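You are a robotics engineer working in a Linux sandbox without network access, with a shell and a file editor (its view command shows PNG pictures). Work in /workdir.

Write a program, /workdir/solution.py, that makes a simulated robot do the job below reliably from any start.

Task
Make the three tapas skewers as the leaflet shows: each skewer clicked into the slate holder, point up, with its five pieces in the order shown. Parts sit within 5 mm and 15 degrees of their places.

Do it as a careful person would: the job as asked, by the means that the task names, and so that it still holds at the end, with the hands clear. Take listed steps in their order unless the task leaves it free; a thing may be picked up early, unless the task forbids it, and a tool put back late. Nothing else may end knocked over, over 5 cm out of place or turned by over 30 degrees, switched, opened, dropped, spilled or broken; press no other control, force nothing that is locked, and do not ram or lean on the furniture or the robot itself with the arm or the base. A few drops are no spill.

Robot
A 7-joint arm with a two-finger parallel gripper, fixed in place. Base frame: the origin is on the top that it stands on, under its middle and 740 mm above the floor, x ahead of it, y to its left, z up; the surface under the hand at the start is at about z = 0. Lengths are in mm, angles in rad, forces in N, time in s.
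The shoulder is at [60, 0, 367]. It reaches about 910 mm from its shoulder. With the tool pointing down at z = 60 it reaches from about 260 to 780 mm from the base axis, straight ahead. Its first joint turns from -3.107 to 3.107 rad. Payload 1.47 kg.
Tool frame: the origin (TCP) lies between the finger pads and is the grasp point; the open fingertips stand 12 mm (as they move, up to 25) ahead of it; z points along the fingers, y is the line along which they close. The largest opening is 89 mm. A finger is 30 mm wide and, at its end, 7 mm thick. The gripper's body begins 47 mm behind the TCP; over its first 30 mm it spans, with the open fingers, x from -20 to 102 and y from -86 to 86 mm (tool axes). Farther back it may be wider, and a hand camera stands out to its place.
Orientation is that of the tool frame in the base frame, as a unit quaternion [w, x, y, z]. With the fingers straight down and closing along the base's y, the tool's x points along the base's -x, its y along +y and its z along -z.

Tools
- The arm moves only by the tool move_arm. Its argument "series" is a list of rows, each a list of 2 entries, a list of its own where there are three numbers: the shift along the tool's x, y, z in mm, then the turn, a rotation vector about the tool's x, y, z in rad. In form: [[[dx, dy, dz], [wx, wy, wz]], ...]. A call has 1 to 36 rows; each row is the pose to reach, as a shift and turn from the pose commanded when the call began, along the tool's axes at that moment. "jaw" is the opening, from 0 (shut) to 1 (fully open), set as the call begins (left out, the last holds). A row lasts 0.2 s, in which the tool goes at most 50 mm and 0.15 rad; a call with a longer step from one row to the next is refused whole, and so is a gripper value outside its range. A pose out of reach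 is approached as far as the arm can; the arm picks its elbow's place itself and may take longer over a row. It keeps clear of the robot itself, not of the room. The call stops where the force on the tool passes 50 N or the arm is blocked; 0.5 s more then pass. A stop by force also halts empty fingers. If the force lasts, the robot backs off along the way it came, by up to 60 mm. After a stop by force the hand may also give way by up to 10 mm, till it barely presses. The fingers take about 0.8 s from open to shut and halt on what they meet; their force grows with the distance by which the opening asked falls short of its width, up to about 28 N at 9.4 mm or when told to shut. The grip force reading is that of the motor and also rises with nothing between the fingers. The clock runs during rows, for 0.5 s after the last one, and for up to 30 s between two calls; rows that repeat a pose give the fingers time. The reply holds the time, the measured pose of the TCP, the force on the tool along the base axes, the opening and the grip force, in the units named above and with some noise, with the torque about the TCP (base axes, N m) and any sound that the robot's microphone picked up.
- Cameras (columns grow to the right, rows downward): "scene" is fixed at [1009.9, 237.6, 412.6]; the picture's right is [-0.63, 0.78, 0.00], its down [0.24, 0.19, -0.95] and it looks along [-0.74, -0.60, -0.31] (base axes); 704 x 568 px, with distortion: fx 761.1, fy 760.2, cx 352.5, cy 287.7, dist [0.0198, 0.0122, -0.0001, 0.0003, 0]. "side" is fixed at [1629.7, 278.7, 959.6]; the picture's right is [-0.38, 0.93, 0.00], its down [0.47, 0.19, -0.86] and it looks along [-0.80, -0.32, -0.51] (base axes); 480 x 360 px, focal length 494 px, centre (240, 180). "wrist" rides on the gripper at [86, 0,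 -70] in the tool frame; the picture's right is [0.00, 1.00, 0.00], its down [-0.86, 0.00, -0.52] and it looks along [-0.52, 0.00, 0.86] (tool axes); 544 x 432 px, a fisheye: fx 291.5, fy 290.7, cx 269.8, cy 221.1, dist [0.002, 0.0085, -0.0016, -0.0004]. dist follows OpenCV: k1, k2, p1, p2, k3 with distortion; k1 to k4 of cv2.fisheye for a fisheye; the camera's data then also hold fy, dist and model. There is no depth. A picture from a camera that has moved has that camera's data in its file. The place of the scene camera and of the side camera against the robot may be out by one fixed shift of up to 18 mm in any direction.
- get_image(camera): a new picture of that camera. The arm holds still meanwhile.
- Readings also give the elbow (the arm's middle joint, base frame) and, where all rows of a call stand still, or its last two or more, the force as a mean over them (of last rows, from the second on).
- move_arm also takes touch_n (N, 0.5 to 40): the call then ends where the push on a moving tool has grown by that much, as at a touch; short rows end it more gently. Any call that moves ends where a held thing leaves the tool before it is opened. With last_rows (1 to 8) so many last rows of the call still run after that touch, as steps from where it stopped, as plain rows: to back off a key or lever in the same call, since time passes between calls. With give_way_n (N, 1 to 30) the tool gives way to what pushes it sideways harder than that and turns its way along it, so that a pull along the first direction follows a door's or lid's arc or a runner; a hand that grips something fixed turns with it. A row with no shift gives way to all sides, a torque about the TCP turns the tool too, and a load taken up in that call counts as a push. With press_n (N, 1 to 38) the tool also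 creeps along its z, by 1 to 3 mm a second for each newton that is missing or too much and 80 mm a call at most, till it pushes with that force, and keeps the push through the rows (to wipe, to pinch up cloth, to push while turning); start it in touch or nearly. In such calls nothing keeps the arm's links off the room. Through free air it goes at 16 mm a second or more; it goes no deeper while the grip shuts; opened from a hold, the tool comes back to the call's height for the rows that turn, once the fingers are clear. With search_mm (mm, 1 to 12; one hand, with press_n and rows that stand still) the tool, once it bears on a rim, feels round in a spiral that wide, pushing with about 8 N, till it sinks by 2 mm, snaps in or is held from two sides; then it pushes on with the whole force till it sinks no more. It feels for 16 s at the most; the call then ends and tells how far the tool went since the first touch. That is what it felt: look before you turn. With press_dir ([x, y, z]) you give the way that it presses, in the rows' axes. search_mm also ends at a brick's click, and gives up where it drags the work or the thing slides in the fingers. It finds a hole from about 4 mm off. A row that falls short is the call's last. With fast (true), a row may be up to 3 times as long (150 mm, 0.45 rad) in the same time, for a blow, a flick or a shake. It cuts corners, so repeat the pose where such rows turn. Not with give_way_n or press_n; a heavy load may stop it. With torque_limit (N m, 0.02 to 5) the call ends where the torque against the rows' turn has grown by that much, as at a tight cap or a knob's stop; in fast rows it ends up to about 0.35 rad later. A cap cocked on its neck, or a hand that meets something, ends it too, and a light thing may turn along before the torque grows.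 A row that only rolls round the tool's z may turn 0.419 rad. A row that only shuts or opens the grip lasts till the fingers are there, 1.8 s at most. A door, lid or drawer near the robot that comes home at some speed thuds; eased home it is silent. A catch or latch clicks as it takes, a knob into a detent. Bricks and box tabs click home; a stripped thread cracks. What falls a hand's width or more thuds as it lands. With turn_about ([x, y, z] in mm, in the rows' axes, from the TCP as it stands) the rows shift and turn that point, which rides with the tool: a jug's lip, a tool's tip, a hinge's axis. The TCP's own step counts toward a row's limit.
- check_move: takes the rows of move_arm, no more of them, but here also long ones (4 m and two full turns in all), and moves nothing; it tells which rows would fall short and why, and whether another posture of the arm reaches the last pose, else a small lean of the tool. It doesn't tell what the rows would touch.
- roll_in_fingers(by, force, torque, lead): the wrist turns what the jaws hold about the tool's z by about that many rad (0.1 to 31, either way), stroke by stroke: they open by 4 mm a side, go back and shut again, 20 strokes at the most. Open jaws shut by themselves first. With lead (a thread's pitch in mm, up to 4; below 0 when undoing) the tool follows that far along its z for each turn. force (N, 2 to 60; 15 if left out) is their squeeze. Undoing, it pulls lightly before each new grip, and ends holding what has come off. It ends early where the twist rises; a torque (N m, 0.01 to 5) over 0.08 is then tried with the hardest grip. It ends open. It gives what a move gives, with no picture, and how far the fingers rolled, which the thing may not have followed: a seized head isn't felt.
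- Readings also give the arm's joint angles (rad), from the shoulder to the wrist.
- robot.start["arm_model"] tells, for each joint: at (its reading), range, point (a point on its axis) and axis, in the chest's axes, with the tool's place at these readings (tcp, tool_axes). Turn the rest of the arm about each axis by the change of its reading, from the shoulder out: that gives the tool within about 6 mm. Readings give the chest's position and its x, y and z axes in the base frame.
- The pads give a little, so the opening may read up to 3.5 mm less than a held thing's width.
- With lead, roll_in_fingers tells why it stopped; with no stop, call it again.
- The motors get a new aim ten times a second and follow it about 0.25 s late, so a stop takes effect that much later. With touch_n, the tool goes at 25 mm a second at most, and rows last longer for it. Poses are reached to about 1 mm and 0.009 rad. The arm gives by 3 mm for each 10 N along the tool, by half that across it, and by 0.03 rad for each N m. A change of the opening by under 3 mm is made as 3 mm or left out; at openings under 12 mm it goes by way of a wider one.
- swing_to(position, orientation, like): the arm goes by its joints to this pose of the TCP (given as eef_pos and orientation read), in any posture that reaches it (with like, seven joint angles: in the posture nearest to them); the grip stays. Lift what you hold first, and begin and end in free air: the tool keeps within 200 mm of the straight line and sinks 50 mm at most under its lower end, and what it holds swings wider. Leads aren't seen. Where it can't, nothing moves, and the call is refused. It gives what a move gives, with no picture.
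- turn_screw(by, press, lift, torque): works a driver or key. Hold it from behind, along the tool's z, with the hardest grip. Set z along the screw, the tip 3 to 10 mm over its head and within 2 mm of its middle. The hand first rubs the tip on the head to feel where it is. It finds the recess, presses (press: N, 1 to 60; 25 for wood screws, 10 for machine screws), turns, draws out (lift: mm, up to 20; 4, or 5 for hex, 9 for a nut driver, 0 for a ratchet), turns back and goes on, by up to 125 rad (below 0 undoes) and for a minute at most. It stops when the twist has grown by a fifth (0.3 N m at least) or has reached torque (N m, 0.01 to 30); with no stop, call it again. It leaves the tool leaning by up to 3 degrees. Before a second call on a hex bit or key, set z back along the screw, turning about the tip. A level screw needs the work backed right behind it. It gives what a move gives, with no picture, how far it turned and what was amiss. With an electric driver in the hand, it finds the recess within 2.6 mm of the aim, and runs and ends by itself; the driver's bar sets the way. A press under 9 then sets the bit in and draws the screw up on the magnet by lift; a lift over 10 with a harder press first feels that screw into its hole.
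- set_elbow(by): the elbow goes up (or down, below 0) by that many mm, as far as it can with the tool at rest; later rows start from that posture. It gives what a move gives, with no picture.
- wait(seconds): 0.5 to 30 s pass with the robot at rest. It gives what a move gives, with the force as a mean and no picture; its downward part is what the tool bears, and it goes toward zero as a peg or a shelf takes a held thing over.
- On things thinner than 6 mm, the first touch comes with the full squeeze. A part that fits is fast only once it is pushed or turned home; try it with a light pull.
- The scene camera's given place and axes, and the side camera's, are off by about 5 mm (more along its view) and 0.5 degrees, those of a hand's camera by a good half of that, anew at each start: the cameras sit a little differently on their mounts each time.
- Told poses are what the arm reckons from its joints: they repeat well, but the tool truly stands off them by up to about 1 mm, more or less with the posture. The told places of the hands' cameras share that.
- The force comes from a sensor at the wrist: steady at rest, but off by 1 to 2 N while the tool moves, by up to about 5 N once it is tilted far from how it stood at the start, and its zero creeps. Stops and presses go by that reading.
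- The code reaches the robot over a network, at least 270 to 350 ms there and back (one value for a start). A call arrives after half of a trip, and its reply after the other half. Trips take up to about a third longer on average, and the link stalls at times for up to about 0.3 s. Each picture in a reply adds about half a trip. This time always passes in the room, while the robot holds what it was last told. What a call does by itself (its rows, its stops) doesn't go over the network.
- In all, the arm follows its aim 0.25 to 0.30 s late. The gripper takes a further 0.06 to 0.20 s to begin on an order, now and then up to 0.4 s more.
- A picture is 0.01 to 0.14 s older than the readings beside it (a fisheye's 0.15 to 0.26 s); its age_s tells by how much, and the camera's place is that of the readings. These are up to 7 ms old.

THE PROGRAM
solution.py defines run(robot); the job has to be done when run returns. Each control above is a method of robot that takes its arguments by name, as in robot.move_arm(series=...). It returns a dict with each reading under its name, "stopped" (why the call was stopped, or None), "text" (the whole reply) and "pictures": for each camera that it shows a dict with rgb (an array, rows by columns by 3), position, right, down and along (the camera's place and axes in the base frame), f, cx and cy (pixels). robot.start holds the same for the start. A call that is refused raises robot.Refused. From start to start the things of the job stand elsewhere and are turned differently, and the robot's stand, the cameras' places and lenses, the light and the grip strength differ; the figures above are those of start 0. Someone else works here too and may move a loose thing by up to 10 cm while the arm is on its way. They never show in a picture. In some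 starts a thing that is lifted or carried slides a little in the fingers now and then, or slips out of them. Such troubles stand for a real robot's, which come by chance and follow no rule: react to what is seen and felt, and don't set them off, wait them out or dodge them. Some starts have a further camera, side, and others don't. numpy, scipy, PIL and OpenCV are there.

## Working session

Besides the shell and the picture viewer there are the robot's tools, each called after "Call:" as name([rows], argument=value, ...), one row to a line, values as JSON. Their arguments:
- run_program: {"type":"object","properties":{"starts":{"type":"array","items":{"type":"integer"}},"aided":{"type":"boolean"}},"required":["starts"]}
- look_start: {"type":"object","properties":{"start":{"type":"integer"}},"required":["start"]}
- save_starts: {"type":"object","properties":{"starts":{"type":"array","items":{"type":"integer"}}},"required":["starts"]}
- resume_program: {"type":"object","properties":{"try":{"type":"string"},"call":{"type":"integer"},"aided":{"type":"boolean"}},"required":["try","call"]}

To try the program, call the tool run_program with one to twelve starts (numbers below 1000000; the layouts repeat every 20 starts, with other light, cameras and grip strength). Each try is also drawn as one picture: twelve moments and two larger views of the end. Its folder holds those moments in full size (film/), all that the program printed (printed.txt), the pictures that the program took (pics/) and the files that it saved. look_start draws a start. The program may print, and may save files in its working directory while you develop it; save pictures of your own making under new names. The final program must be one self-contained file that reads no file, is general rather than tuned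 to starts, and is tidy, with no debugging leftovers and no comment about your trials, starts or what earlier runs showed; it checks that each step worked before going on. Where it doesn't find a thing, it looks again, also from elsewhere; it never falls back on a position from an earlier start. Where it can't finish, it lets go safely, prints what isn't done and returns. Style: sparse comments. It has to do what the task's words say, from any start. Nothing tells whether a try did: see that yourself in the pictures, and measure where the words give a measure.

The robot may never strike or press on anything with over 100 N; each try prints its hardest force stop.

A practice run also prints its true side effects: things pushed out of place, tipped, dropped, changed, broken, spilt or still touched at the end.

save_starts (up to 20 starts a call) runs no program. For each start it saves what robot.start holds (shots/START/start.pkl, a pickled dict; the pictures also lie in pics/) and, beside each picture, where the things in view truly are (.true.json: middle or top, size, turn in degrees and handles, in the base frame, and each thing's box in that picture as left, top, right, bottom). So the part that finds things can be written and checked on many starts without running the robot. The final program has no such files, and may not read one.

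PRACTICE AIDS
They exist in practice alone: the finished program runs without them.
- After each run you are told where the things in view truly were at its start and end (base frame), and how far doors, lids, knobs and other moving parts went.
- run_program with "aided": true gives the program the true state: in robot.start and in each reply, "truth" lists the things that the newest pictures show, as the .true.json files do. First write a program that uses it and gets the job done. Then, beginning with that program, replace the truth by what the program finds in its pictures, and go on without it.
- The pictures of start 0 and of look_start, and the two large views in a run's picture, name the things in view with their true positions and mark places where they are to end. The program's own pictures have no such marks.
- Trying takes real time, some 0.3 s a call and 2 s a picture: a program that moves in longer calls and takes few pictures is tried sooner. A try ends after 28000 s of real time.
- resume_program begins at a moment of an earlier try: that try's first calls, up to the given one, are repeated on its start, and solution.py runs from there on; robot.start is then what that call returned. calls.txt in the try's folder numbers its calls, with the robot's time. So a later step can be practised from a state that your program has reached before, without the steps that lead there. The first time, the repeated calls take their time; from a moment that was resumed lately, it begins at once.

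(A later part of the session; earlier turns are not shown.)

```bash
cd /workdir && cat dev/p3_arm.py dev/p4_pieces.py
```

```text
class Pose:
    """The hand by its pinch point (level with the pads' lowest corner), azimuth and lean."""

    def __init__(self, point, azimuth, lean=LEAN):
        self.point, self.azimuth, self.lean = np.array(point, float), azimuth, lean
        self.R = attitude(azimuth, lean)
        x = -13 * np.clip(lean / LEAN, -1, 1)
        self.p = self.point - self.R @ [x, 0, FINGERTIP] + UP * (15 - abs(x)) * abs(self.R[2, 0])

    def at(self, z):
        return Pose([*self.point[:2], z], self.azimuth, self.lean)

    def shifted(self, by):
        return Pose(self.point + by, self.azimuth, self.lean)

    def holding(self, spot, point):
        """Shifted so that a spot of the tool lies at the point."""
        return self.shifted(point - self.p - self.R @ spot)

    def toward(self, goal, step):
        by, azimuth, lean = goal.point - self.point, goal.azimuth - self.azimuth, goal.lean - self.lean
        n = int(np.ceil(max(np.linalg.norm(by) / step, np.hypot(azimuth, lean) / 7.0, 1e-6)))
        return [Pose(self.point + by * t, self.azimuth + azimuth * t, self.lean + lean * t)
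                for t in np.arange(1, n + 1) / n]


def clearance(poses, opening, cloud):
    """Least gap between the hand and the obstacles; at the fingers a gap counts threefold."""
    boxes = hand_boxes(opening)
    middle, half, weight = boxes.mean(axis=1), np.diff(boxes, axis=1)[:, 0] / 2, np.ones(len(boxes))
    weight[:2] = 3
    least = 50.0
    cloud = cloud[apart(cloud[:, :3], poses[0].p) < 380 + apart(poses[0].p, poses[-1].p)]
    for pose in poses:
        local = (cloud[:, :3] - pose.p) @ pose.R
        local[:, 1] = np.abs(local[:, 1])
        near = (local[:, 1] < 125) & (np.abs(local[:, 0] - 28) < 125) & (local[:, 2] < 55)
        gaps = np.linalg.norm(np.maximum(np.abs(local[near, None] - middle) - half, 0), axis=2) - cloud[near, 3:]
        lowest = pose.p[2] + middle @ pose.R[2] - half @ np.abs(pose.R[2])
        least = min(least, (gaps * weight).min(initial=least), lowest[2:].min() - TRAY_FLOOR)
        if least <= 0:
            break
    return least


def between(start, end):
    """Frames from one frame to another, in steps that a row can take."""
    shift, twist = end[0] - start[0], Rotation.from_matrix(start[1].T @ end[1]).as_rotvec()
    n = int(max(np.linalg.norm(shift) / 45, np.linalg.norm(twist) / 0.14)) + 1
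    return [(start[0] + shift * t, start[1] @ turn(twist * t)) for t in np.arange(1, n + 1) / n]


class Arm:
    def __init__(self, robot):
        self.robot, self.model, self.pose = robot, Kinematics(robot.start), None
        self.mount, self.white, self.snapped = np.zeros(6), None, False
        self.read(robot.start)
        self.aim = self.p, self.R

    def read(self, reply):
        self.p, self.R = np.array(reply["eef_pos"]), Rotation.from_quat(np.roll(reply["orientation"], -1)).as_matrix()
        self.opening, self.squeeze, self.stopped = reply["opening"], reply["grasp_force"], reply.get("stopped") or ""
        self.snapped |= any(line.startswith("heard") and "snap" in line for line in reply.get("text", "").splitlines())

    def rows(self, frames):
        p, R = self.aim
        return [[(R.T @ (to - p)).tolist(), Rotation.from_matrix(R.T @ axes).as_rotvec().tolist()]
                for to, axes in frames]

    def follow(self, frames, width=None, **options):
        """Runs the frames; the aim is mostly kept by dead reckoning, which is steadier than the readings."""
        if width is not None:
            options["jaw"] = float(np.clip(width / FULL_OPENING, 0, 1))
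        frames = [frame for start, end in zip([self.aim] + frames, frames) for frame in between(start, end)]
        for i in range(0, len(frames), 36):
            part = frames[i:i + 36]
            self.read(self.robot.move_arm(series=self.rows(part), **options))
            p, R = part[-1]
            off = max(np.linalg.norm(self.p - p), 130 * angle_between(self.R, R))
            if self.stopped or off > 4:
                self.aim = self.p, self.R
                return False
            gain = 0.2 if off < 1.2 else 0.6
            self.aim = p + gain * (self.p - p), R @ turn(gain * Rotation.from_matrix(R.T @ self.R).as_rotvec())
        return True

    def go(self, *goals, step=40.0, **options):
        poses = [self.pose]
        for goal in goals:
            poses += poses[-1].toward(goal, step)
        arrived = self.follow([(pose.p, pose.R) for pose in poses[1:] + poses[-1:]], **options)
        near = min(poses, key=lambda pose: np.linalg.norm(pose.p - self.p) + 200 * angle_between(pose.R, self.R))
        self.pose = poses[-1] if arrived else near.shifted(self.p - near.p)
        return arrived

    def spot(self, point):
        """Tool coordinates of a point once the closing fingers have centred it."""
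        return (point - self.p) @ self.R * [1, 0, 1]

    def where(self, spot):
        return self.p + self.R @ spot

    def bring(self, spot, target, **options):
        """Shifts a spot of the tool to the target, reckoned from where the tool reads now."""
        self.aim, self.pose = (self.p, self.aim[1]), self.pose.shifted(self.p - self.pose.p)
        return self.go(self.pose.shifted(target - self.where(spot)), **options)

    def rise(self, z):
        """Straight up from wherever the tool is, as far as it reaches; false if something stops it."""
        self.pose, (p, R) = None, self.aim
        return p[2] > z - 1 or self.follow([(p + UP * (z - p[2]), R)]) or not self.stopped

    def grip(self, width):
        self.follow([self.aim] * 2, width)

    def press(self, force, rows, **options):
        """Pushes straight down."""
        self.read(self.robot.move_arm(series=self.rows([self.aim] * rows), press_n=force,
                                      press_dir=(-self.aim[1][2]).tolist(), **options))
        self.aim, self.pose = (self.p, self.R), self.pose.shifted(self.p - self.pose.p)

    def roomy(self, facing, swivel):
        return Pose(self.model.foot + 420 * heading(facing) + OVERHEAD * UP, facing + swivel, 10)

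    def swing(self, facing, swivel):
        """Up, then by the joints to a roomy pose; where that is refused, once more from another."""
        pose = self.roomy(facing, swivel)
        goal = {"position": pose.p.tolist(), "orientation": np.roll(Rotation.from_matrix(pose.R).as_quat(), 1).tolist()}
        if not self.rise(OVERHEAD + FINGERTIP):
            return False
        try:
            self.read(self.robot.swing_to(like=self.model.posture(pose.p, pose.R)[0].tolist(), **goal))
        except self.robot.Refused:
            other = self.roomy(self.facing(self.p), 60)
            self.follow([(other.p, other.R)])
            self.read(self.robot.swing_to(**goal))
        arrived = not self.stopped and np.linalg.norm(self.p - pose.p) < 4
        self.aim, self.pose = ((pose.p, pose.R), pose) if arrived else ((self.p, self.R), None)
        return arrived

    def ease(self, *poses):
        return min(self.model.posture(pose.p, pose.R)[1] for pose in poses)

    def facing(self, point):
        return bearing(point - self.model.foot)

    def look(self):
        picture = self.robot.get_image(camera="wrist")["pictures"]["wrist"]
        return View(picture, self.p, self.R, self.opening, self.mount, self.white)


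CIRCLE = heading(np.arange(5, 366, 20.0))


def silhouettes(kind, centres, frames, eye):
    """Closed outlines of a shape as seen from the eye, for many places at once."""
    shape, sight = SHAPES[kind], centres - eye
    along = unit(sight)
    across = unit(np.cross(along, [0.6, 0.8, 0.0]))
    normals = CIRCLE @ np.stack([across, np.cross(along, across), along], axis=1)
    normals = (normals - (along * shape.radius / np.linalg.norm(sight, axis=1)[:, None])[:, None]) @ frames
    half = shape.height / 2
    if kind == "cheese":
        points = np.sign(normals) * [shape.radius, shape.radius, half]
    else:
        c2, flat = half ** 2 / (1 - (shape.end / shape.radius) ** 2), np.hypot(normals[..., :1], normals[..., 1:2])
        z = np.clip(c2 * normals[..., 2:] / np.sqrt(c2 * normals[..., 2:] ** 2 + (shape.radius * flat) ** 2), -half, half)
        points = np.dstack([normals[..., :2] / flat * shape.radius * np.sqrt(1 - z * z / c2), z])
    return centres[:, None] + points @ frames.transpose(0, 2, 1)


def edge_strength(view, curves, steps):
    """Mean strength, 0 to 1, of the picture's edges along each of the curves."""
    pixels = view.project(curves)
    runs = np.diff(pixels, axis=1)[:, :, None]
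    length = np.linalg.norm(runs, axis=-1) + 1e-6
    pixels = (pixels[:, :-1, None] + runs * (np.arange(steps)[:, None] + 0.5) / steps).reshape(len(curves), -1, 2)
    dx, dy = (sample(image, pixels).reshape(runs.shape[:2] + (steps, 3)) for image in view.slopes)
    across = np.linalg.norm(dx * runs[..., 1:] - dy * runs[..., :1], axis=-1) / length
    along = np.linalg.norm(dx * runs[..., :1] + dy * runs[..., 1:], axis=-1) / length
    strength = np.maximum(across - 0.7 * along, 0)
    return ((strength / (strength + 0.12)).mean(axis=2) * length[..., 0]).sum(axis=1) / length.sum(axis=(1, 2))


def woodiness(view, shafts, axes):
    """How far shafts through the points stand out from what is beside them."""
    side = 4.5 * unit(np.cross(shafts - view.eye, axes))
    left, middle, right = (view.at(view.wood, shafts + k * side) for k in (-1, 0, 1))
    return view.at(view.free, shafts) * np.clip(middle - np.maximum(left, right), 0, 0.5)


def evidence(view, kind, centres, frames):
    """How well the outline and the bore's mouth, or a fallen skewer's shaft, show; for many places at once."""
    shape, axes = SHAPES[kind], frames[:, :, 2]
    facing = (unit(view.eye - centres) * axes).sum(axis=1)
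    ends = centres + np.sign(facing)[:, None] * axes * shape.height / 2

    def on_end(curve):
        return ends[:, None] + curve @ frames.transpose(0, 2, 1)

    def red(radius):
        return np.median(view.at(view.tint, on_end(CIRCLE * radius)) @ [0.5, 0, 1], axis=1)

    outline = edge_strength(view, silhouettes(kind, centres, frames, view.eye), 5 if kind == "cheese" else 2)
    if shape.end > 0.9 * shape.radius:
        rim = heading(np.arange(45, 406, 90.0)) * np.sqrt(2) if kind == "cheese" else CIRCLE
        outline = 0.6 * outline + 0.4 * edge_strength(view, on_end(rim * shape.end), 36 // (len(rim) - 1))
    if kind == "skewer":
        shafts = centres[:, None] + axes[:, None] * (shape.height / 2 + SHAFT_LENGTH * np.linspace(0.05, 0.85, 14))[:, None]
        return outline, 3 * woodiness(view, shafts, axes[:, None]).mean(axis=1) * (1 - np.abs(axes[:, 2]))
    mouth = edge_strength(view, on_end(CIRCLE[::2] * shape.bore), 2) * np.clip(3 * np.abs(facing) - 0.5, 0, 1)
    if abs(axes[0, 2]) < 0.97:
        # Seen from aside a bore is dark, which tells it from a highlight.
        mouth *= np.clip((red(1.4 * shape.bore) - red(0.5 * shape.bore)) / 0.3, 0, 1)
    return outline, mouth


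class Piece:
    """A piece, or a skewer's handle, by its middle and its axes; the third runs along the bore or to the point."""

    def __init__(self, kind, centre, frame=np.eye(3)):
        self.kind, self.shape, self.centre, self.frame = kind, SHAPES[kind], np.array(centre, float), frame
        self.rounded = self.shape.end < 0.9 * self.shape.radius
        self.squat = self.rounded and self.shape.height < 2 * self.shape.radius
        self.outline = self.mouth = self.off_colour = self.merit = 0.0
        self.examined = False

    @property
    def upright(self):
        return abs(self.frame[2, 2]) > 0.97

    @property
    def foot(self):
        return self.centre - UP * self.extent(UP)

    def moved(self, p, R):
        return Piece(self.kind, p + R @ self.centre, R @ self.frame)

    def confirms(self, expected, off_colour):
        return self.outline > 0.27 and self.off_colour < off_colour and apart(self.centre, expected.centre) < 4

    def extent(self, direction):
        """Half the size along a direction."""
        x, y, z = np.abs(direction @ self.frame)
        across = self.shape.radius * (x + y if self.kind == "cheese" else np.hypot(x, y))
        along = z * self.shape.height / 2
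        return np.hypot(across, along) if self.rounded else across + along

    def balls(self):
        """Balls (x, y, z, radius) that cover it."""
        radius, half = self.shape.radius, self.shape.height / 2
        if self.kind != "skewer":
            return np.array([[*self.centre, 1.15 * max(radius, half) + 1]])
        along = np.arange(3 - half, half + SHAFT_LENGTH, 4.0)
        return np.column_stack([self.centre + np.outer(along, self.frame[:, 2]), np.where(along < half, radius, 2.0)])

    def fitted(self, views, pose, spread, count=60, rounds=6):
        """The best fitting piece among pose(parameters), which gives centres and frames."""
        def score(tries):
            seen = [evidence(view, self.kind, *pose(tries)) for view in views]
            return np.mean([outline + 0.35 * mouth for outline, mouth in seen], axis=0)

        best, value = climb(score, np.zeros(len(spread)), spread, count, rounds)
        centres, frames = pose(best[None])
        piece = Piece(self.kind, centres[0], frames[0])
        piece.outline, piece.mouth = np.mean([evidence(view, self.kind, centres, frames) for view in views], axis=0)[:, 0]
        piece.off_colour = np.mean([piece.colour_misfit(view) for view in views])
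        piece.merit = value - 0.12 * piece.off_colour
        return piece

    def standing(self, views, spread=2.5):
        """Fits the place on its level, and for cheese the turn."""
        def pose(tries):
            return self.centre + tries * [1, 1, 0], yawed(tries[:, 2]) @ self.frame

        if self.kind == "cheese":
            return self.fitted(views, pose, [spread, spread, 25.0], 160, 7)
        return self.fitted(views, pose, [spread, spread, 0.0])

    def lying(self, views, floor, tilt, yaw, spread):
        """Fits the place and the direction of the axis, which is tilted by about so much."""
        shape, skewer = self.shape, self.kind == "skewer"
        centre = np.append(self.centre[:2], floor + (0.96 * shape.radius if tilt > 70 else (shape.radius + shape.height / 2) / 2))

        def pose(tries):
            tilts = turn(np.outer(np.radians(tilt + tries[:, 4]), [0, 1, 0]))
            return centre + tries[:, :3], yawed(yaw + tries[:, 3]) @ tilts

        spreads = [4.0, 4.0, 2.0, spread, 4.0] if skewer else [2.0, 2.0, 0.5, spread, 5.0 * self.squat]
        return self.fitted(views, pose, spreads, 100, 7 + 5 * skewer)

    def resting(self, views, floor):
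        """The best fit among all the ways in which it may have come to rest; only squat balls rest aslant."""
        if self.kind == "skewer":
            fits = [self.lying(views, floor, 90, yaw, 8) for yaw in range(0, 360, 15)]
        else:
            fits = [Piece(self.kind, [*self.centre[:2], floor + self.shape.height / 2]).standing(views)]
            fits += [self.lying(views, floor, 90, yaw, 15) for yaw in range(0, 180, 30)]
            fits += [self.lying(views, floor, 50, yaw, 20) for yaw in range(0, 360, 40) if self.squat]
        return max(fits, key=lambda piece: piece.merit)

    def tints(self, view):
        outline = silhouettes(self.kind, self.centre[None], self.frame[None], view.eye)[0]
        return view.at(view.tint, self.centre + (outline - self.centre) * np.array([0.5, 0.7])[:, None, None]).reshape(-1, 3)

    def colour_misfit(self, view):
        tints = self.tints(view)
        return np.percentile(np.min([unlike(tints, colour) for colour in self.shape.colours], axis=0), 40)


def blobs(view, least):
    """Places and tints of whatever is about as large as a piece and unlike its surroundings."""
    step = 2.0
    grid = level_grid(np.append(view.eye[:2], 14.0), 0.9 * view.eye[2] + 20, step)
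    top = view.at(view.tint, grid)
    inside, smooth = ring_mean(top, 2 / step, 8 / step), cv2.GaussianBlur(top, (0, 0), 1.0)
    shifts = (heading(np.arange(0, 360, 30.0))[:, :2] * 21 / step).round().astype(int)
    contrast = np.sort([np.linalg.norm((inside - np.roll(smooth, shift, (0, 1))) * [1.5, 1.5, 1], axis=2)
                        for shift in shifts], axis=0)[1:5].mean(axis=0)
    return [(grid[i], inside[i]) for i in peaks(contrast.astype(np.float32), least, 7)
            if min(*i, len(grid) - max(i)) > 21 / step]
```

```bash
cd /workdir && cat dev/p5_world.py dev/p6_plan.py
```

```text
LEAFLET = (-212.0, 0.0), (212.0, 306.0)
LEAFLET_LEAN = 30.0
DARK_PRINT = [((73, 26), (195, 75)), ((-46, 21), (45, 43)), ((-195, 208), (-78, 238))]
PEDESTAL = (-135.0, -132.0, 105.0), (155.0, 132.0, 105.0)
RANGE = 520.0


def on_leaflet(places, spots):
    """Points of the leaning board, for its places (x, y, yaw) and spots (across, up) on it."""
    lean = np.radians(LEAFLET_LEAN)
    points = np.column_stack([-spots[:, 0], -np.sin(lean) * spots[:, 1], np.cos(lean) * spots[:, 1]])
    return points @ np.swapaxes(yawed(places[..., 2]), -1, -2) + (places * [1, 1, 0])[..., None, :]


def border(low, high, step):
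    points = lattice(low, high, step)
    return points[(np.isclose(points, low) | np.isclose(points, high))[:, :2].any(axis=1)]


def find_leaflet(views, holder):
    def match(gap):
        dark = np.vstack([border(np.add(low, 3), np.add(high, -3), 9) for low, high in DARK_PRINT])
        light = np.vstack([border(np.add(low, -gap), np.add(high, gap), 9) for low, high in DARK_PRINT])

        def score(places):
            total = 0.0
            for view, (spots, sign) in itertools.product(views, ((dark, -1), (light, 1))):
                pixels = view.project(on_leaflet(places, spots))
                shade = np.clip(sample(view.tint, pixels)[..., 2] + 0.5, -0.3, 0.3)
                total = total + sign * (shade * sample(view.free, pixels)).mean(axis=1)
            return total / len(views)
        return score

    behind = np.append(holder.place(0, -170)[:2], holder.yaw)
    place, _ = climb(match(7), behind, [50, 30, 8], 500, 5)
    place, quality = climb(match(3), place, [4, 4, 1], 100, 6)
    note("leaflet", place, quality)  #D
    if quality < 0.07:
        raise Trouble("the leaflet is not found")
    return place


def find_trays(views, holder):
    """Middle, half size and yaw of each tray."""
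    step = 2.0
    grid = level_grid(holder.top * [1, 1, 0] + 8 * UP, 600, step)
    seen = [view.at(view.free, grid) * unit(view.eye - grid)[..., 2] ** 4 for view in views]
    blue = sum(w * (view.at(view.tint, grid)[..., 1] > TRAY_BLUE / 2) for view, w in zip(views, seen))
    mask = cv2.morphologyEx((blue > 0.5 * sum(seen) + 0.01).astype(np.uint8), cv2.MORPH_OPEN, np.ones((7, 7)))
    trays = []
    for contour in cv2.findContours(mask, cv2.RETR_EXTERNAL, cv2.CHAIN_APPROX_NONE)[0]:
        middle, size, yaw = cv2.minAreaRect(contour)
        if min(size) * step > 150:
            trays.append(((grid[0, 0] + np.append(middle, 0) * step) * [1, 1, 0], np.array(size) * step / 2, yaw))
    return trays


def find_skewers(views, holder):
    """Places of upright skewers, the plainest first."""
    heights = TRAY_FLOOR + HANDLE_LENGTH + np.linspace(14, 0.8 * SHAFT_LENGTH, 8)

    def score(feet):
        shafts = feet[..., None, :] + np.outer(heights, UP)
        seen = sum(view.at(view.free, shafts).sum(axis=-1) for view in views)
        return sum(woodiness(view, shafts, UP).sum(axis=-1) for view in views) / (seen + len(heights) / 2)

    found = []
    for x in (-330, 0, 330):
        grid = level_grid(holder.place(x, -20) * [1, 1, 0], 190, 2.0)
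        for i in peaks(score(grid).astype(np.float32), 0.06, 12)[:6]:
            near = level_grid(grid[i], 2.5, 0.25).reshape(-1, 3)
            fine = score(near)
            note("skewer?", near[fine.argmax()], round(fine.max(), 2))  #D
            if fine.max() > 0.13 and all(apart(grid[i], other) > 10 for _, other in found):
                found.append((fine.max(), near[fine.argmax()]))
    return [place for _, place in sorted(found, key=lambda pair: -pair[0])]


def showing(views, point):
    """The views in which the hand does not cover the point, the nearest first."""
    views = [view for view in views if view.at(view.free, point + CIRCLE * 5).min() > 0.99]
    return sorted(views, key=lambda view: np.linalg.norm(view.eye - point))


class World:
    """What stands where: the holder, the leaflet, the trays, the skewers and the pieces."""

    def __init__(self):
        self.holder = self.table = self.leaflet = None
        self.trays, self.sockets, self.pieces, self.stacks, self.dismissed = [], [], [], {}, []

    def survey(self, views, holder):
        self.leaflet, self.trays, self.pieces = find_leaflet(views, holder), find_trays(views, holder), []
        self.holder, self.table = holder, holder.top[2] - HOLDER_SIZE[2]
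        for place in find_skewers(views, holder):
            if self.missing("skewer") and all(apart(place, holder.hole(index)) > 9 for index in self.stacks):
                sunk = min(apart(place, holder.hole(index)) for index in range(len(ORDERS))) < 6
                centre = place + UP * (self.surface(place) - sunk * (SEAT_DEPTH - 1.5) + HANDLE_LENGTH / 2)
                if near := showing(views, centre):
                    handle = Piece("skewer", centre).standing(near[:3], 2.0)
                    note("handle", handle.centre, np.round([handle.outline, handle.off_colour], 2).tolist())  #D
                    if handle.outline > 0.35 and handle.off_colour < 3.3 and not self.at(handle.centre):
                        self.pieces.append(handle)
        self.sockets = self.sockets or [skewer.foot for skewer in self.pieces]
        for view in views:
            self.observe(view)
        for index, stack in self.stacks.items():
            for kind in ORDERS[index][len(stack):][:1]:
                if self.missing(kind) and self.bears(views, index, kind):
                    stack.append(kind)
        for kind in SHAPES:
            if self.missing(kind):
                self.suspect(views, kind)

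    def of_kind(self, kind):
        return [piece for piece in self.pieces if piece.kind == kind]

    def missing(self, kind):
        wanted = sum((["skewer"] + order).count(kind) for order in ORDERS)
        placed = sum((["skewer"] + stack).count(kind) for stack in self.stacks.values())
        return max(wanted - placed - len(self.of_kind(kind)), 0)

    def at(self, point):
        return next((piece for piece in self.pieces if apart(piece.centre, point) < 4), None)

    def doubts(self, piece):
        """How often a close look has found nothing at its place."""
        return sum(apart(piece.centre, place) < 15 for place in self.dismissed)

    def forget(self, piece):
        self.pieces = [other for other in self.pieces if apart(other.centre, piece.centre) > 6]

    def surface(self, point):
        if (np.abs((point - self.holder.top) @ yawed(self.holder.yaw))[:2] < HOLDER_SIZE[:2] / 2).all():
            return self.holder.top[2]
        inside = any((np.abs((point - middle) @ yawed(yaw))[:2] < half).all() for middle, half, yaw in self.trays)
        return self.table + TRAY_FLOOR * inside

    def stack_top(self, index):
        filled = sum(SHAPES[kind].height for kind in self.stacks[index])
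        return self.holder.hole(index) + UP * (HANDLE_LENGTH - SEAT_DEPTH + filled)

    def point_of(self, index):
        return self.holder.hole(index) + UP * (HANDLE_LENGTH - SEAT_DEPTH + SHAFT_LENGTH)

    def posts(self):
        """Upright round things as (foot, top, radius)."""
        posts = [(foot, foot[2] + SOCKET_TOP - TRAY_FLOOR, 11.0) for foot in self.sockets]
        for index, stack in self.stacks.items():
            foot = self.holder.hole(index)
            posts += [(foot, self.stack_top(index)[2], 15.0 if stack else 6.0), (foot, self.point_of(index)[2], 2.0)]
        return posts

    def obstacles(self, but=None):
        """Balls (x, y, z, radius) on everything that the hand must keep off, but one piece."""
        size = HOLDER_SIZE / 2 * [1, 1, 0]
        parts = [(self.holder.top + lattice(-size, size, 7) @ yawed(self.holder.yaw).T, 0.0),
                 (on_leaflet(self.leaflet, lattice(*LEAFLET, 11)), 4.0), (lattice(*PEDESTAL, 14), 2.0)]
        for middle, half, yaw in self.trays:
            rim = border([*(2.5 - half), 0], [*(half - 2.5), 0], 3) @ yawed(yaw).T
            parts.append((middle + rim + UP * (self.table + TRAY_RIM - 3), 3.0))
        for foot, top, radius in self.posts():
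            parts.append((lattice(foot, [*foot[:2], max(top - 0.6 * radius, foot[2])], 5), radius))
        balls = [np.column_stack([points, np.full(len(points), radius)]) for points, radius in parts]
        others = [piece for piece in self.pieces if but is None or apart(piece.centre, but.centre) > 6]
        return np.vstack(balls + [piece.balls() for piece in others])

    def shows(self, view):
        """A test of whether a loose piece at a point would show whole, and from above, in the picture."""
        mask = view.free.copy()
        for low in lattice(LEAFLET[0], np.array(LEAFLET[1]) - [106, 102], 106):
            view.cover(mask, on_leaflet(self.leaflet, lattice(low + [0, 6], low + [106, 108], 55)))
        view.cover(mask, lattice(*PEDESTAL, 60))
        handles = [(skewer.foot, skewer.foot[2] + HANDLE_LENGTH, 6.0) for skewer in self.of_kind("skewer") if skewer.upright]
        for foot, top, radius in self.posts() + handles:
            if radius > 3:
                view.cover(mask, np.vstack([foot + CIRCLE * radius, [*foot[:2], top] + CIRCLE * radius]))

        def test(point, radius=11):
            steep = view.eye[2] - point[2] > 0.75 * np.linalg.norm(view.eye - point)
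            return steep and view.at(mask, point + CIRCLE * radius).min() > 0.99
        return test

    def clear_views(self, views, point):
        """The views in which nothing hides the point, the nearest first."""
        def hidden(view):
            return self.surface(point) < SOCKET_TOP < self.surface(view.on_level(point, self.holder.top[2] + 3))

        return [view for view in showing(views, point) if not hidden(view) and self.shows(view)(point, 2)]

    def ground(self, view, spot):
        """The level on which a thing rests that shows at this spot."""
        level = self.surface(view.on_level(spot, self.holder.top[2] + 10))
        return level if level > SOCKET_TOP else self.surface(spot)

    def observe(self, view):
        """Brings the pieces up to date where the picture shows them well."""
        shown, found = self.shows(view), []
        for spot, tint in blobs(view, 0.15):
            if shown(spot) and apart(spot, self.holder.top) < RANGE:
                level = self.ground(view, spot)
                fits = [Piece(kind, view.on_level(spot, level + SHAPES[kind].height / 2)).standing([view])
                        for kind in FOODS if resembles(tint, kind)]
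                found += [piece for piece in fits if piece.merit > 0.42 and piece.outline > 0.33]
        kept = [piece for piece in self.pieces if piece.kind in FOODS
                and (not shown(piece.centre) or piece.colour_misfit(view) < 2.5)]
        self.pieces = self.of_kind("skewer")
        for piece in sorted(found, key=lambda piece: -piece.merit) + kept:
            if all(apart(piece.centre, other.centre) > 15 for other in self.pieces):
                self.pieces.append(piece)

    def suspect(self, views, kind):
        """Takes the likeliest of the unexplained blobs for the missing things of a kind."""
        def unexplained(piece, others):
            return all(apart(piece.centre, other.centre) > 13 for other in others)

        def likeliest(pieces):
            return sorted(pieces, key=lambda piece: 0.15 * self.doubts(piece) + 0.12 * piece.off_colour - piece.outline)

        hints, fits = [], []
        for view in views:
            shown = self.shows(view)
            for spot, tint in blobs(view, 0.1):
                if shown(spot, 2) and apart(spot, self.holder.top) < RANGE and resembles(tint, kind):
                    hint = Piece(kind, view.on_level(spot, self.ground(view, spot) + SHAPES[kind].radius))
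                    if unexplained(hint, self.pieces):
                        hints.append(hint if kind == "skewer" else hint.standing([view]))
        for hint in likeliest(hints):
            if len(fits) < 12 and unexplained(hint, fits) and (clear := self.clear_views(views, hint.centre)):
                fits.append(hint.resting(clear[:3], hint.centre[2] - hint.shape.radius))
        for piece in likeliest(fits):
            if piece.merit > 0.0: note("   suspect", piece.kind, piece.centre, piece.frame[:, 2], np.round([piece.merit, piece.outline, piece.mouth, piece.off_colour], 2).tolist())  #D
            if self.missing(kind) and piece.merit > 0.05 and unexplained(piece, self.pieces):
                self.pieces.append(piece)

    def bears(self, views, index, kind):
        """Whether the pictures show such a piece on top of what the skewer is known to bear."""
        centre = self.stack_top(index) + UP * SHAPES[kind].height / 2
        if not (near := showing(views, centre)):
            return False
        top = Piece(kind, centre, yawed(self.holder.yaw)).standing(near[:3], 1.0)
        note("on skewer", top.centre - centre, round(bearing(top.frame[:, 0])), np.round([top.merit, top.outline, top.mouth, top.off_colour], 2).tolist())  #D
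        return top.outline > 0.33 and top.off_colour < 2.6 and apart(top.centre, centre) < 4.5


LEANS = (-12, 0, 12, 25, 38, 52, 65)
# put_lean: the lean at which the thing is to be set down again.
Grasp = namedtuple("Grasp", "pose opening merit put_lean")


def room(pose, opening, cloud):
    """Clearance on the way straight down to the pose."""
    return clearance([pose.shifted(h * UP) for h in (0, 10, 22, 36, 55, 80, 105, 135, 165, 200)], opening, cloud)


class Planner:
    def __init__(self, arm, world):
        self.arm, self.world = arm, world

    def pose(self, point, azimuth, lean=LEAN):
        """The azimuth is counted so that the wrist need not pass its stop."""
        middle = self.arm.facing(point) + 40
        return Pose(point, middle + wrap(azimuth - middle), lean)

    def square(self, point):
        return self.pose(point, self.world.holder.yaw + 90)

    def best(self, grasps, cloud):
        """The grasp with the roomiest way down that the arm can do with ease, or None."""
        arm, roomy, best, eases = self.arm, [], None, {}
        for (pose, width, merit, put_lean), slack in itertools.product(grasps, (16, 8)):
            gap = room(pose, width + slack, cloud)
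            if gap > 4 and (gap := min(gap, clearance([pose], width, cloud))) > 4:
                merit -= 0.02 * abs(pose.azimuth - self.square(pose.point).azimuth) + 0.3 * (16 - slack)
                merit -= 3 * (pose.azimuth < arm.facing(pose.point))
                roomy.append(Grasp(pose, width + slack, merit + min(gap, 14), put_lean))
        for grasp in sorted(roomy, key=lambda grasp: -grasp.merit):
            if best and grasp.merit < best.merit:
                break
            key = round(grasp.pose.azimuth), grasp.pose.lean
            if key not in eases:
                eases[key] = arm.ease(grasp.pose, grasp.pose.at(CRUISE))
            merit = grasp.merit - 30 * max(0.35 - eases[key], 0)
            if eases[key] > 0.03 and (not best or merit > best.merit):
                best = grasp._replace(merit=merit)
        return best

    def taking(self, piece, leans=(LEAN,), offsets=(0,)):
        """A grasp low down or as high as the thing may be held; a standing skewer is pinched just over its handle."""
        height, skewer = 2 * piece.extent(UP), piece.kind == "skewer"
        lifts = [2.5, height - 7 if piece.upright and not piece.rounded else height / 2 - 4]
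        if skewer:
            lifts = [height + 1.5 if piece.upright else 1.5]
        step = 10 if piece.upright and piece.kind != "cheese" else 180 if skewer else 90
        azimuths = bearing(piece.frame[:, 1]) + 90 + np.arange(0, 360, step)
        grasps = []
        for azimuth, lean, lift, offset in itertools.product(azimuths, leans, lifts, offsets):
            if offset == 0 or abs(lean) < 20:
                pose = self.pose(piece.foot + lift * UP + offset * heading(azimuth), azimuth, lean)
                cost = 0.5 * (lift - lifts[0]) + 0.05 * abs(lean - LEAN) + 0.3 * abs(offset)
                grasps.append(Grasp(pose, 2 * piece.extent(pose.R[:, 1]), -cost, lean))
        return self.best(grasps, self.world.obstacles(but=piece))

    def shifting(self, piece):
        return self.taking(piece, LEANS[:-1], (0, -7, 7))

    def righting(self, piece):
        """A grasp after which a change of the lean alone stands a fallen thing up."""
        axis, skewer = piece.frame[:, 2], piece.kind == "skewer"
        if skewer:
            spot, turns, leans, allowed = [-5, 0, 29], [0], [LEANS[-1] - np.degrees(np.arccos(axis[2]))], 1
        else:
            spot, turns, leans, allowed = [-8, 0, 21.5], [0, 180], LEANS, 15 if piece.rounded else 30
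        grasps = []
        for by, lean in itertools.product(turns, leans):
            pose = self.pose(piece.centre, bearing(axis) + by, lean).holding(spot, piece.centre)
            x, _, z = axis @ pose.R
            ideal = LEANS[3] + wrap(np.degrees(np.arctan2(x, -z)) - LEANS[3], 180)
            put_lean = np.clip(ideal, LEANS[0], LEANS[-1])
            if abs(ideal - put_lean) < allowed:
                grasps.append(Grasp(pose, 2 * piece.shape.radius, -0.3 * abs(ideal - put_lean), put_lean))
        return self.best(grasps, self.world.obstacles(but=piece))

    def viewing(self, piece, offset):
        """A pose for a close look, with the hand set off by so much ahead and to the left."""
        poses = [(self.pose(piece.foot + yawed(azimuth) @ [*offset, height], azimuth), height)
                 for azimuth in self.arm.facing(piece.foot) + np.arange(0, 181, 30) for height in (50, 120, CRUISE)]
        return self.best([Grasp(pose, FULL_OPENING - 16, -height / 20, LEAN) for pose, height in poses],
                         self.world.obstacles())

    def putting(self, held, lean):
        """A pose that sets the held thing down in the open, by choice on a tray, and the thing as it will rest."""
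        world, cloud = self.world, self.world.obstacles()
        spots = world.holder.top + lattice((-400, -130, 0), (400, 140, 0), 25) @ yawed(world.holder.yaw).T
        spots[:, 2] = [world.surface(spot) for spot in spots]
        gaps = np.array([(apart(cloud[:, :3], spot) - cloud[:, 3]).min() for spot in spots])
        costs = np.abs(apart(spots, self.arm.model.foot) - 450) + 100 * (spots[:, 2] == world.table) - 4 * np.minimum(gaps, 55)
        for spot in [spots[i] for i in np.argsort(costs) if gaps[i] > 25][:60]:
            grasps = []
            for azimuth in range(0, 360, 20):
                pose = self.pose(spot, azimuth, lean)
                pose = pose.shifted(spot - held.moved(pose.p, pose.R).foot)
                balls = held.moved(pose.p, pose.R).balls()
                if (cdist(balls[:, :3], cloud[:, :3]) - balls[:, 3:] - cloud[:, 3]).min() > 6:
                    grasps.append(Grasp(pose, 2 * held.extent(ACROSS), 0.0, lean))
            while (way := self.best(grasps, cloud)) and way.merit > 3:
                thing = held.moved(way.pose.p, way.pose.R)
                if abs(thing.frame[2, 2]) > 0.8:
                    thing = Piece(held.kind, spot + UP * held.shape.height / 2, yawed(way.pose.azimuth))
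                if self.taking(thing) if thing.upright else self.righting(thing):
                    return way.pose, thing
                grasps = [grasp for grasp in grasps if grasp.pose is not way.pose]
        raise Trouble(f"there is no free spot to set the {held.kind} down")
```

```bash
cd /workdir && cat dev/p7_job.py dev/dbg.py; cat tmp/t11.py; cat tmp/lg.sh
```

```text
# x, y and z against the holder's top, swivel and lean.
OUTLOOKS = [(0, -40, 260, 0, 5), (-240, -30, 250, -50, 20), (-130, -20, 230, -40, 38), (0, 0, 185, 0, 38),
            (60, 20, 200, -80, 20), (280, 0, 190, -70, 15), (200, -40, 200, -30, 38)]
TAPS = np.vstack([np.zeros((2, 3))] + [1.2 * k * heading(np.arange(0, 360, 60 / k)) for k in (1, 2)])


class Cook:
    def __init__(self, robot):
        self.arm, self.world = Arm(robot), World()
        self.planner, self.mishaps = Planner(self.arm, self.world), (Trouble, robot.Refused)
        # The held thing is a Piece in the tool's frame.
        self.held, self.put_lean, self.surveys = None, LEAN, 0

    # Moving

    def must(self, arrived):
        if not arrived:
            raise Trouble(self.arm.stopped.split(";")[0] or "a pose is out of reach")

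    def cross(self, goal, width):
        """Up, across and down; false where that way is awkward for the arm."""
        arm, cloud = self.arm, self.world.obstacles()
        for z in np.arange(CRUISE + 60 * bool(self.held and self.held.kind == "skewer"), OVERHEAD, 30.0):
            up, over = arm.pose.at(max(z, arm.pose.point[2])), goal.at(max(z, goal.point[2]))
            across = [up] + up.toward(over, 20)
            if clearance(across, max(arm.opening, width or 0), cloud) > 10 and arm.ease(*across[::4]) > 0.02:
                if width is not None and arm.pose.point[2] < CRUISE - 15:
                    self.must(arm.go(up))
                arrived = arm.go(up, over, goal, width=width)
                self.must(not arm.stopped)
                return arrived
        return False

    def travel(self, goal, width=None):
        arm = self.arm
        if not (arm.pose and self.cross(goal, width)):
            note("swinging")  #D
            facing = arm.facing(goal.point)
            self.must(arm.swing(facing, np.clip(goal.azimuth - facing, -120, 120)))
            self.must(self.cross(goal, width))

    def descend(self, pose):
        self.must(self.arm.go(pose.shifted(30 * UP)))
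        self.arm.go(pose, step=5, touch_n=3)
        self.must(np.linalg.norm(self.arm.p - pose.p) < 2.5)

    # Looking

    def find_holder(self):
        arm = self.arm
        for facing in arm.facing(arm.p) + np.array([0, -40, 40, -80, 80, -120, 120]):
            tag("search", facing)  #D
            if abs(facing) < 135 and arm.swing(facing, 120):
                dots = find_dots(arm.look())
                if dots is not None:
                    return Holder.from_dots(dots)
        if not self.world.holder:
            raise Trouble("the holder is not found")
        self.must(arm.swing(arm.facing(self.world.holder.top), 120))
        return self.world.holder

    def survey(self):
        """Looks the whole place over, from other places each time."""
        arm, holder, views = self.arm, self.world.holder, []
        self.must(arm.rise(OVERHEAD + FINGERTIP))
        arm.grip(FULL_OPENING)
        if not holder or self.surveys % 3 == 0:
            holder = self.find_holder()
        else:
            self.must(arm.swing(arm.facing(holder.top), 120))
        aside = 35 * np.sin(2.0 * self.surveys)
        self.surveys += 1
        for x, y, z, swivel, lean in OUTLOOKS:
            tag("survey", (x, y))  #D
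            pose = self.planner.pose(holder.place(x + aside, y, z), holder.yaw + 90 + swivel, lean)
            self.must(arm.go(pose) or not arm.stopped)
            views.append(arm.look())
        arm.mount, holder = calibrate(views, holder)
        table = holder.top + lattice((-90, 65, -32), (90, 100, -32), 8) @ yawed(holder.yaw).T
        seen = [view.at(view.rgb, table)[view.at(view.free, table) > 0.99] for view in views]
        arm.white = np.median(np.vstack(seen), axis=0)
        for view in views:
            view.remount(arm.mount)
            view.white = arm.white
        note("cal", arm.mount * [1e3, 1e3, 1e3, 1, 1, 1], holder.top, round(holder.yaw, 2), arm.white)  #D
        self.world.survey(views, holder)
        note("world", len(self.world.pieces), [(p.kind, p.centre.round().tolist()) for p in self.world.pieces], self.world.stacks)  #D

    def drift(self, view):
        """How far the holder shows off its known place from this posture."""
        seen = [(dot, dot_place(view, dot)) for dot in self.world.holder.dots()]
        shifts = [place - dot for dot, place in seen if place is not None]
        note("drift", np.round(shifts, 1).tolist())  #D
        if len(shifts) < 2 or np.linalg.norm(shifts, axis=1).max() > 3:
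            raise Trouble("the holder is not where it was")
        return np.mean(shifts, axis=0)

    def examine(self, piece):
        """What the doubtful thing is and how it rests, from close pictures."""
        world, views = self.world, []
        for offset in ((0, 0), (-55, 55), (-55, -55)):
            tag("examine", piece.kind, *piece.centre.round(1))  #D
            if way := self.planner.viewing(piece, offset):
                self.travel(way.pose, way.opening)
                views.append(self.arm.look())
        world.forget(piece)
        views, fits = world.clear_views(views, piece.centre), []
        if views:
            tint = np.median(np.vstack([piece.tints(view) for view in views]), axis=0)
            fits = [Piece(kind, piece.centre).resting(views, world.surface(piece.centre))
                    for kind in SHAPES if kind == piece.kind or resembles(tint, kind)]
        for p in fits: note("   fit", p.kind, p.centre, p.frame[:, 2] * 100, np.round([p.merit, p.outline, p.mouth, p.off_colour], 2).tolist())  #D
        best = max((fit for fit in fits if fit.outline > 0.2), key=lambda fit: fit.merit, default=None)
        if not best or best.merit < 0.08:
            world.dismissed.append(piece.centre)
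            raise Trouble(f"the {piece.kind} is not where it seemed to be")
        best.examined = True
        world.pieces.append(best)
        return best

    def in_hand(self, view):
        """The held piece as the picture shows it."""
        arm, held = self.arm, self.held
        squash = np.clip(arm.opening / 2 / held.extent(ACROSS), 0.8, 1)
        known, axes = held.moved(arm.p, arm.R), yawed(arm.pose.azimuth)
        frame = arm.R * [1, squash, 1] @ held.frame

        def place(tries):
            return known.centre + tries * [1, 1, 0] @ axes.T, np.repeat(frame[None], len(tries), axis=0)

        piece = known.fitted([view], place, [2.5, 0.5, 0.0], 100, 6)
        note("in hand", (piece.centre - known.centre) @ axes, np.round([piece.merit, piece.outline, piece.mouth, piece.off_colour], 2).tolist())  #D
        return piece

    # Holding

    def holds(self):
        """Whether the fingers still feel their thing; a piece too soft to be felt is looked for."""
        arm = self.arm
        if self.held and self.held.kind == "skewer":
            self.held = self.held if arm.opening > 1.5 else None
        elif self.held and arm.squeeze < 0.6 and arm.pose:
            seen = self.in_hand(arm.look())
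            self.held = self.held if seen.outline > 0.2 and seen.off_colour < 4 else None
        return bool(self.held)

    def must_hold(self):
        kind = self.held.kind
        if not self.holds():
            raise Trouble(f"the {kind} has slipped")

    def pinch(self, piece, put_lean):
        """Closes on a thing, and farther if it is hardly felt."""
        arm, bite = self.arm, piece.shape.bite
        self.held, self.put_lean = Piece(piece.kind, arm.spot(piece.centre), arm.R.T @ piece.frame), put_lean
        self.world.forget(piece)
        width = 2 * self.held.extent(ACROSS)
        for depth in (bite, 1.5 * bite):
            arm.grip(width - depth)
            first = arm.squeeze
            arm.grip(width - depth)
            if first + arm.squeeze > 0.7 * bite or piece.kind == "skewer":
                break
            arm.grip(width + 8)
        self.must_hold()

    def release(self):
        self.arm.grip(2 * self.held.extent(ACROSS) + 12)
        self.held = None

    def lift(self):
        if self.arm.pose:
            self.must(self.arm.go(self.arm.pose.shifted(25 * UP), step=10))

    def set_down(self):
        """Puts the held thing on a free spot."""
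        arm = self.arm
        pose, thing = self.planner.putting(self.held, self.put_lean)
        tag("aside", thing.kind, thing.centre, round(pose.azimuth), round(pose.lean))  #D
        self.lift()
        self.travel(pose.shifted(40 * UP))
        self.must_hold()
        arm.go(pose.shifted(-4 * UP), step=2, touch_n=2)
        self.release()
        self.world.pieces.append(thing)

    # Fetching

    def rearrange(self, piece):
        """Stands a fallen thing up, or moves one that is hemmed in into the open."""
        piece, planner = self.examine(piece), self.planner
        if piece.upright and planner.taking(piece):
            return
        grasp = None if piece.upright else planner.righting(piece)
        grasp = grasp or planner.shifting(piece)
        if not grasp:
            raise Trouble(f"the {piece.kind} cannot be reached")
        tag("rearrange", piece.kind, round(grasp.pose.azimuth), round(grasp.pose.lean), round(grasp.put_lean), round(grasp.merit, 1))  #D
        self.travel(grasp.pose.shifted(45 * UP), grasp.opening)
        self.descend(grasp.pose)
        self.pinch(piece, grasp.put_lean)
        self.set_down()

    def pick(self, piece, grasp):
        """Takes a standing thing, unless a close look calls for another plan."""
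        arm, world = self.arm, self.world
        note("grasp", piece.centre, round(grasp.pose.azimuth), round(grasp.opening), round(grasp.pose.point[2] - piece.foot[2], 1), round(grasp.merit, 1))  #D
        tag("look", piece.kind)  #D
        self.travel(grasp.pose.shifted(45 * UP), grasp.opening)
        view = arm.look()
        world.observe(view)
        found, seen = world.at(piece.centre), piece.standing([view], 1.5)
        note("seen", found and found.kind, seen.centre, np.round([seen.merit, seen.outline, seen.mouth, seen.off_colour], 2).tolist())  #D
        if not found:
            if world.missing(piece.kind):
                raise Trouble(f"the {piece.kind} is gone from its place")
            return
        plain = found.kind == piece.kind and seen.confirms(piece, 3.0) and seen.mouth >= piece.shape.mouth
        if not plain and not piece.examined:
            return self.rearrange(found)
        twist = wrap(bearing(seen.frame[:, 0]) - grasp.pose.azimuth, 90) * (piece.kind == "cheese")
        pose = Pose(grasp.pose.point + seen.centre - piece.centre, grasp.pose.azimuth + twist)
        if room(pose, grasp.opening, world.obstacles(but=piece)) < 1:
            return
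        self.descend(pose)
        if piece.kind in FOODS:
            tag("between", piece.kind)  #D
            seen = seen.standing([arm.look()], 1.5)
            note("seen", seen.centre, np.round([seen.merit, seen.outline, seen.mouth, seen.off_colour], 2).tolist())  #D
            if not seen.confirms(piece, 4.5):
                raise Trouble(f"the {piece.kind} is not between the fingers")
        self.pinch(Piece(piece.kind, seen.centre, yawed(pose.azimuth)), LEAN)

    def fetch(self, kind, place):
        """Ends with such a thing upright in the leaning hand: one that is at the place already, or else the handiest."""
        world = self.world
        for _ in range(8):
            pieces = [piece for piece in world.of_kind(kind) if apart(piece.centre, place) < 6] or world.of_kind(kind)
            if not pieces:
                raise Trouble(f"no {kind} is found")
            plans = [(piece, grasp) for piece in pieces if piece.upright and (grasp := self.planner.taking(piece))]
            if plans:
                self.pick(*max(plans, key=lambda plan: plan[1].merit - 20 * world.doubts(plan[0])))
            else:
                self.rearrange(min(pieces, key=world.doubts))
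            if self.held:
                return
        raise Trouble(f"no {kind} could be taken")

    # The job

    def enter(self, mouth):
        """Feels on the rim how far the skewer has slid, then taps round the mouth till it sinks in."""
        arm = self.arm
        end, rim = self.held.centre - arm.R[2] * HANDLE_LENGTH / 2, mouth + 7 * heading(arm.pose.azimuth + 90)
        self.must(arm.bring(end, rim + 40 * UP))
        arm.bring(end, rim - 5 * UP, step=2.5, touch_n=3)
        note("rim", arm.where(end) - rim)  #D
        slid = arm.R[2] * max(arm.where(end)[2] - rim[2], 0)
        end, self.held.centre = end - slid, self.held.centre - slid
        self.must(arm.bring(end, rim + 4 * UP))
        for tap in TAPS:
            self.must_hold()
            self.must(arm.bring(end, mouth + tap + 3 * UP))
            arm.bring(end, mouth + tap - (SEAT_DEPTH + 3) * UP, step=2.5, touch_n=5)
            note("tap", arm.where(end) - mouth)  #D
            if arm.where(end)[2] < mouth[2] - 7:
                return self.must_hold()
        raise Trouble("the skewer does not enter the hole")

    def set_skewer(self, index):
        arm, world = self.arm, self.world
        tag("skewer", index)  #D
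        hole = world.holder.hole(index)
        above = self.planner.square(hole + UP * (HANDLE_LENGTH + 45))
        self.fetch("skewer", hole)
        if apart(arm.where(self.held.centre), hole) > 6:
            self.lift()
            self.travel(above)
            self.must_hold()
            arm.snapped = False
            self.enter(hole + self.drift(arm.look()))
        for force in (14, 24, 32, 38, 38):
            if not arm.snapped:
                arm.press(force, 5)
                note("pressed", arm.pose.point - hole)  #D
        arm.press(2, 4)
        self.release()
        self.must(arm.go(arm.pose.at(above.point[2])))
        if not arm.snapped:
            raise Trouble("the skewer does not click in")
        tag("seated", index)  #D
        seated = Piece("skewer", hole + UP * (HANDLE_LENGTH / 2 - SEAT_DEPTH))
        seen = seated.standing([arm.look()], 1.0)
        note("seen", seen.centre - seated.centre, np.round([seen.merit, seen.outline, seen.mouth, seen.off_colour], 2).tolist())  #D
        if not seen.confirms(seated, 3.0):
            raise Trouble("the skewer is not seen in its hole")
        world.stacks[index] = []

    def thread(self, index, layer):
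        arm, world, kind = self.arm, self.world, ORDERS[index][layer]
        if len(world.stacks[index]) > layer:
            return
        point, half = world.point_of(index), UP * SHAPES[kind].height / 2
        self.fetch(kind, point)
        tag("hover", kind, index)  #D
        self.travel(self.planner.square(point + 25 * UP))
        self.must_hold()
        view = arm.look()
        drift, self.held.centre = self.drift(view), (self.in_hand(view).centre - arm.p) @ arm.R
        spot = self.held.centre
        self.must(arm.bring(spot, point + drift + half + 18 * UP))
        arm.bring(spot, world.stack_top(index) + drift + half + 2 * UP, step=5, touch_n=2.5)
        note("down", arm.where(spot) - half - world.stack_top(index))  #D
        if arm.where(spot)[2] > point[2] - half[2]:
            raise Trouble(f"the {kind} does not pass the point")
        self.release()
        self.must(arm.go(arm.pose.at(CRUISE - 15)))
        tag("check", kind, index)  #D
        if not world.bears([arm.look()], index, kind):
            raise Trouble(f"the {kind} is not seen on the skewer")
        world.stacks[index].append(kind)

    def insist(self, step, *arguments):
        """Tries a step till it works; after a mishap it empties the hand and looks round anew."""
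        for attempt in range(8):
            try:
                if self.holds():
                    self.set_down()
                if attempt or not self.world.holder:
                    self.survey()
                return step(*arguments)
            except self.mishaps as mishap:
                print("Mishap:", mishap)
                note("MISHAP", mishap)  #D
                reason = mishap
        raise Trouble(reason)

    def work(self):
        for index in range(len(ORDERS)):
            self.insist(self.set_skewer, index)
        for layer, index in itertools.product(range(len(ORDERS[0])), range(len(ORDERS))):
            self.insist(self.thread, index, layer)

    def finish(self):
        """Empties the hand, takes it clear and tells what isn't done."""
        try:
            if self.holds():
                self.set_down()
            self.arm.rise(OVERHEAD)
        except self.mishaps as mishap:
            print("The hand is not clear:", mishap)
        for index, (colour, order) in enumerate(RECIPES.items()):
            lacking = order[len(self.world.stacks[index]):] if index in self.world.stacks else ["skewer"] + order
            if lacking:
                print(f"Not done at the {colour} dot:", ", ".join(lacking))


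def run(robot):
    cook = Cook(robot)
    try:
        cook.work()
    except Trouble as trouble:
        print("Given up:", trouble)
    cook.finish()


import pickle as _pickle, time as _time
np.set_printoptions(precision=1, suppress=True, linewidth=200)
_LOG = open("log.txt", "w")
_META, _TAG, _TRUTH = [], [""], {}
_STD = ('time_s', 'eef_pos', 'orientation', 'wrist_force', 'wrist_torque', 'opening', 'grasp_force', 'joint angles',
        'elbow', 'chest position', 'chest axes', "joints allow a turn about the tool's z of")


def note(*a):
    print(*a, file=_LOG)
    _LOG.flush()


def tag(*a):
    _TAG[0] = " ".join(str(x) for x in a)
    note("##", _TAG[0])


class _Spy:
    def __init__(self, robot):
        self._r, self.start, self.n, self.last = robot, robot.start, 0, robot.start

    def __getattr__(self, name):
        def call(**kw):
            try:
                r = getattr(self._r, name)(**kw)
            except self._r.Refused as e:
                note("REFUSED", name, e)
                raise
            self.n += 1
            if name == "get_image":
                _META.append(dict(tag=_TAG[0], cam=kw["camera"], truth=r.get("truth"), p=self.last["eef_pos"],
                                  quat=self.last["orientation"], opening=self.last["opening"], n=self.n))
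                _pickle.dump(_META, open("meta.pkl", "wb"))
                if r.get("truth") is not None:
                    _TRUTH["now"] = r["truth"]
                note(self.n, "pic", len(_META) - 1, kw["camera"])
            elif name == "check_move":
                note(self.n, "check", {k: v for k, v in r.items() if k in ("text", "stopped")}, list(r))
            else:
                self.last = r
                extra = [l for l in r["text"].split("\n") if l.split(":")[0] not in _STD]
                note(self.n, name[:5], len(kw.get("series", [])), {k: np.round(v, 2).tolist() for k, v in kw.items() if k not in ("series", "like", "orientation", "position")} or "",
                     "t", r["time_s"], "p", r["eef_pos"], "F", r["wrist_force"], "o", r["opening"], r["grasp_force"],
                     "q", np.array(r["joint angles"]), r["stopped"] or "", extra or "")
            return r
        return getattr(self._r, name) if name == "Refused" else call


_run = run


def run(robot):
    _run(_Spy(robot))
exec(open('tmp/t8.py').read().rsplit("\nif __name__",1)[0])
def groups(run):
    V,h=prep2(run); G=[]
    for v in V:
        if v.tag.startswith('examine'):
            if G and G[-1][-1].i==v.i-1 and G[-1][-1].tag==v.tag: G[-1].append(v)
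            else: G.append([v])
    return G,h
if __name__=='__main__':
  ims=[]
  for run in sys.argv[1:]:
    G,h=groups(run)
    for vs in G:
        w=vs[0].tag.split(); kind=' '.join(w[1:-3]); c=np.array(w[-3:],float)
        if kind=='skewer': continue
        t=min([t for v in vs for t in v.truth if KN.get(t['name'])==kind],key=lambda t:np.linalg.norm(t['centre']-c))
        p=Piece(kind,c).resting(vs, h.top[2]-32+4*(t['centre'][2]-SHAPES[kind].radius>1.5))
        a=p.frame[:,2]*np.sign(p.frame[2,2])
        print(kind,p.centre-t['centre'],'tilt',round(np.degrees(np.arccos(a[2]))),t['tilt'],'dir',round(bearing(a)),t['yaw'],np.round([p.merit,p.outline,p.mouth,p.off_colour],2))
        ims+=[crop(v,p,3,r=30) for v in (vs*3)[:3]]
  sheet(ims,6)
#!/bin/bash
# lg.sh run from to
sed -n "$2,$3p" /workdir/runs/$1/log.txt | grep -v "^   blob" | sed -E "s/ q \[[^]]*\]//; s/\['mean force[^']*'\]//; s/; the commanded pose.*//; s/move_ //" | cut -c1-${4:-190}
```

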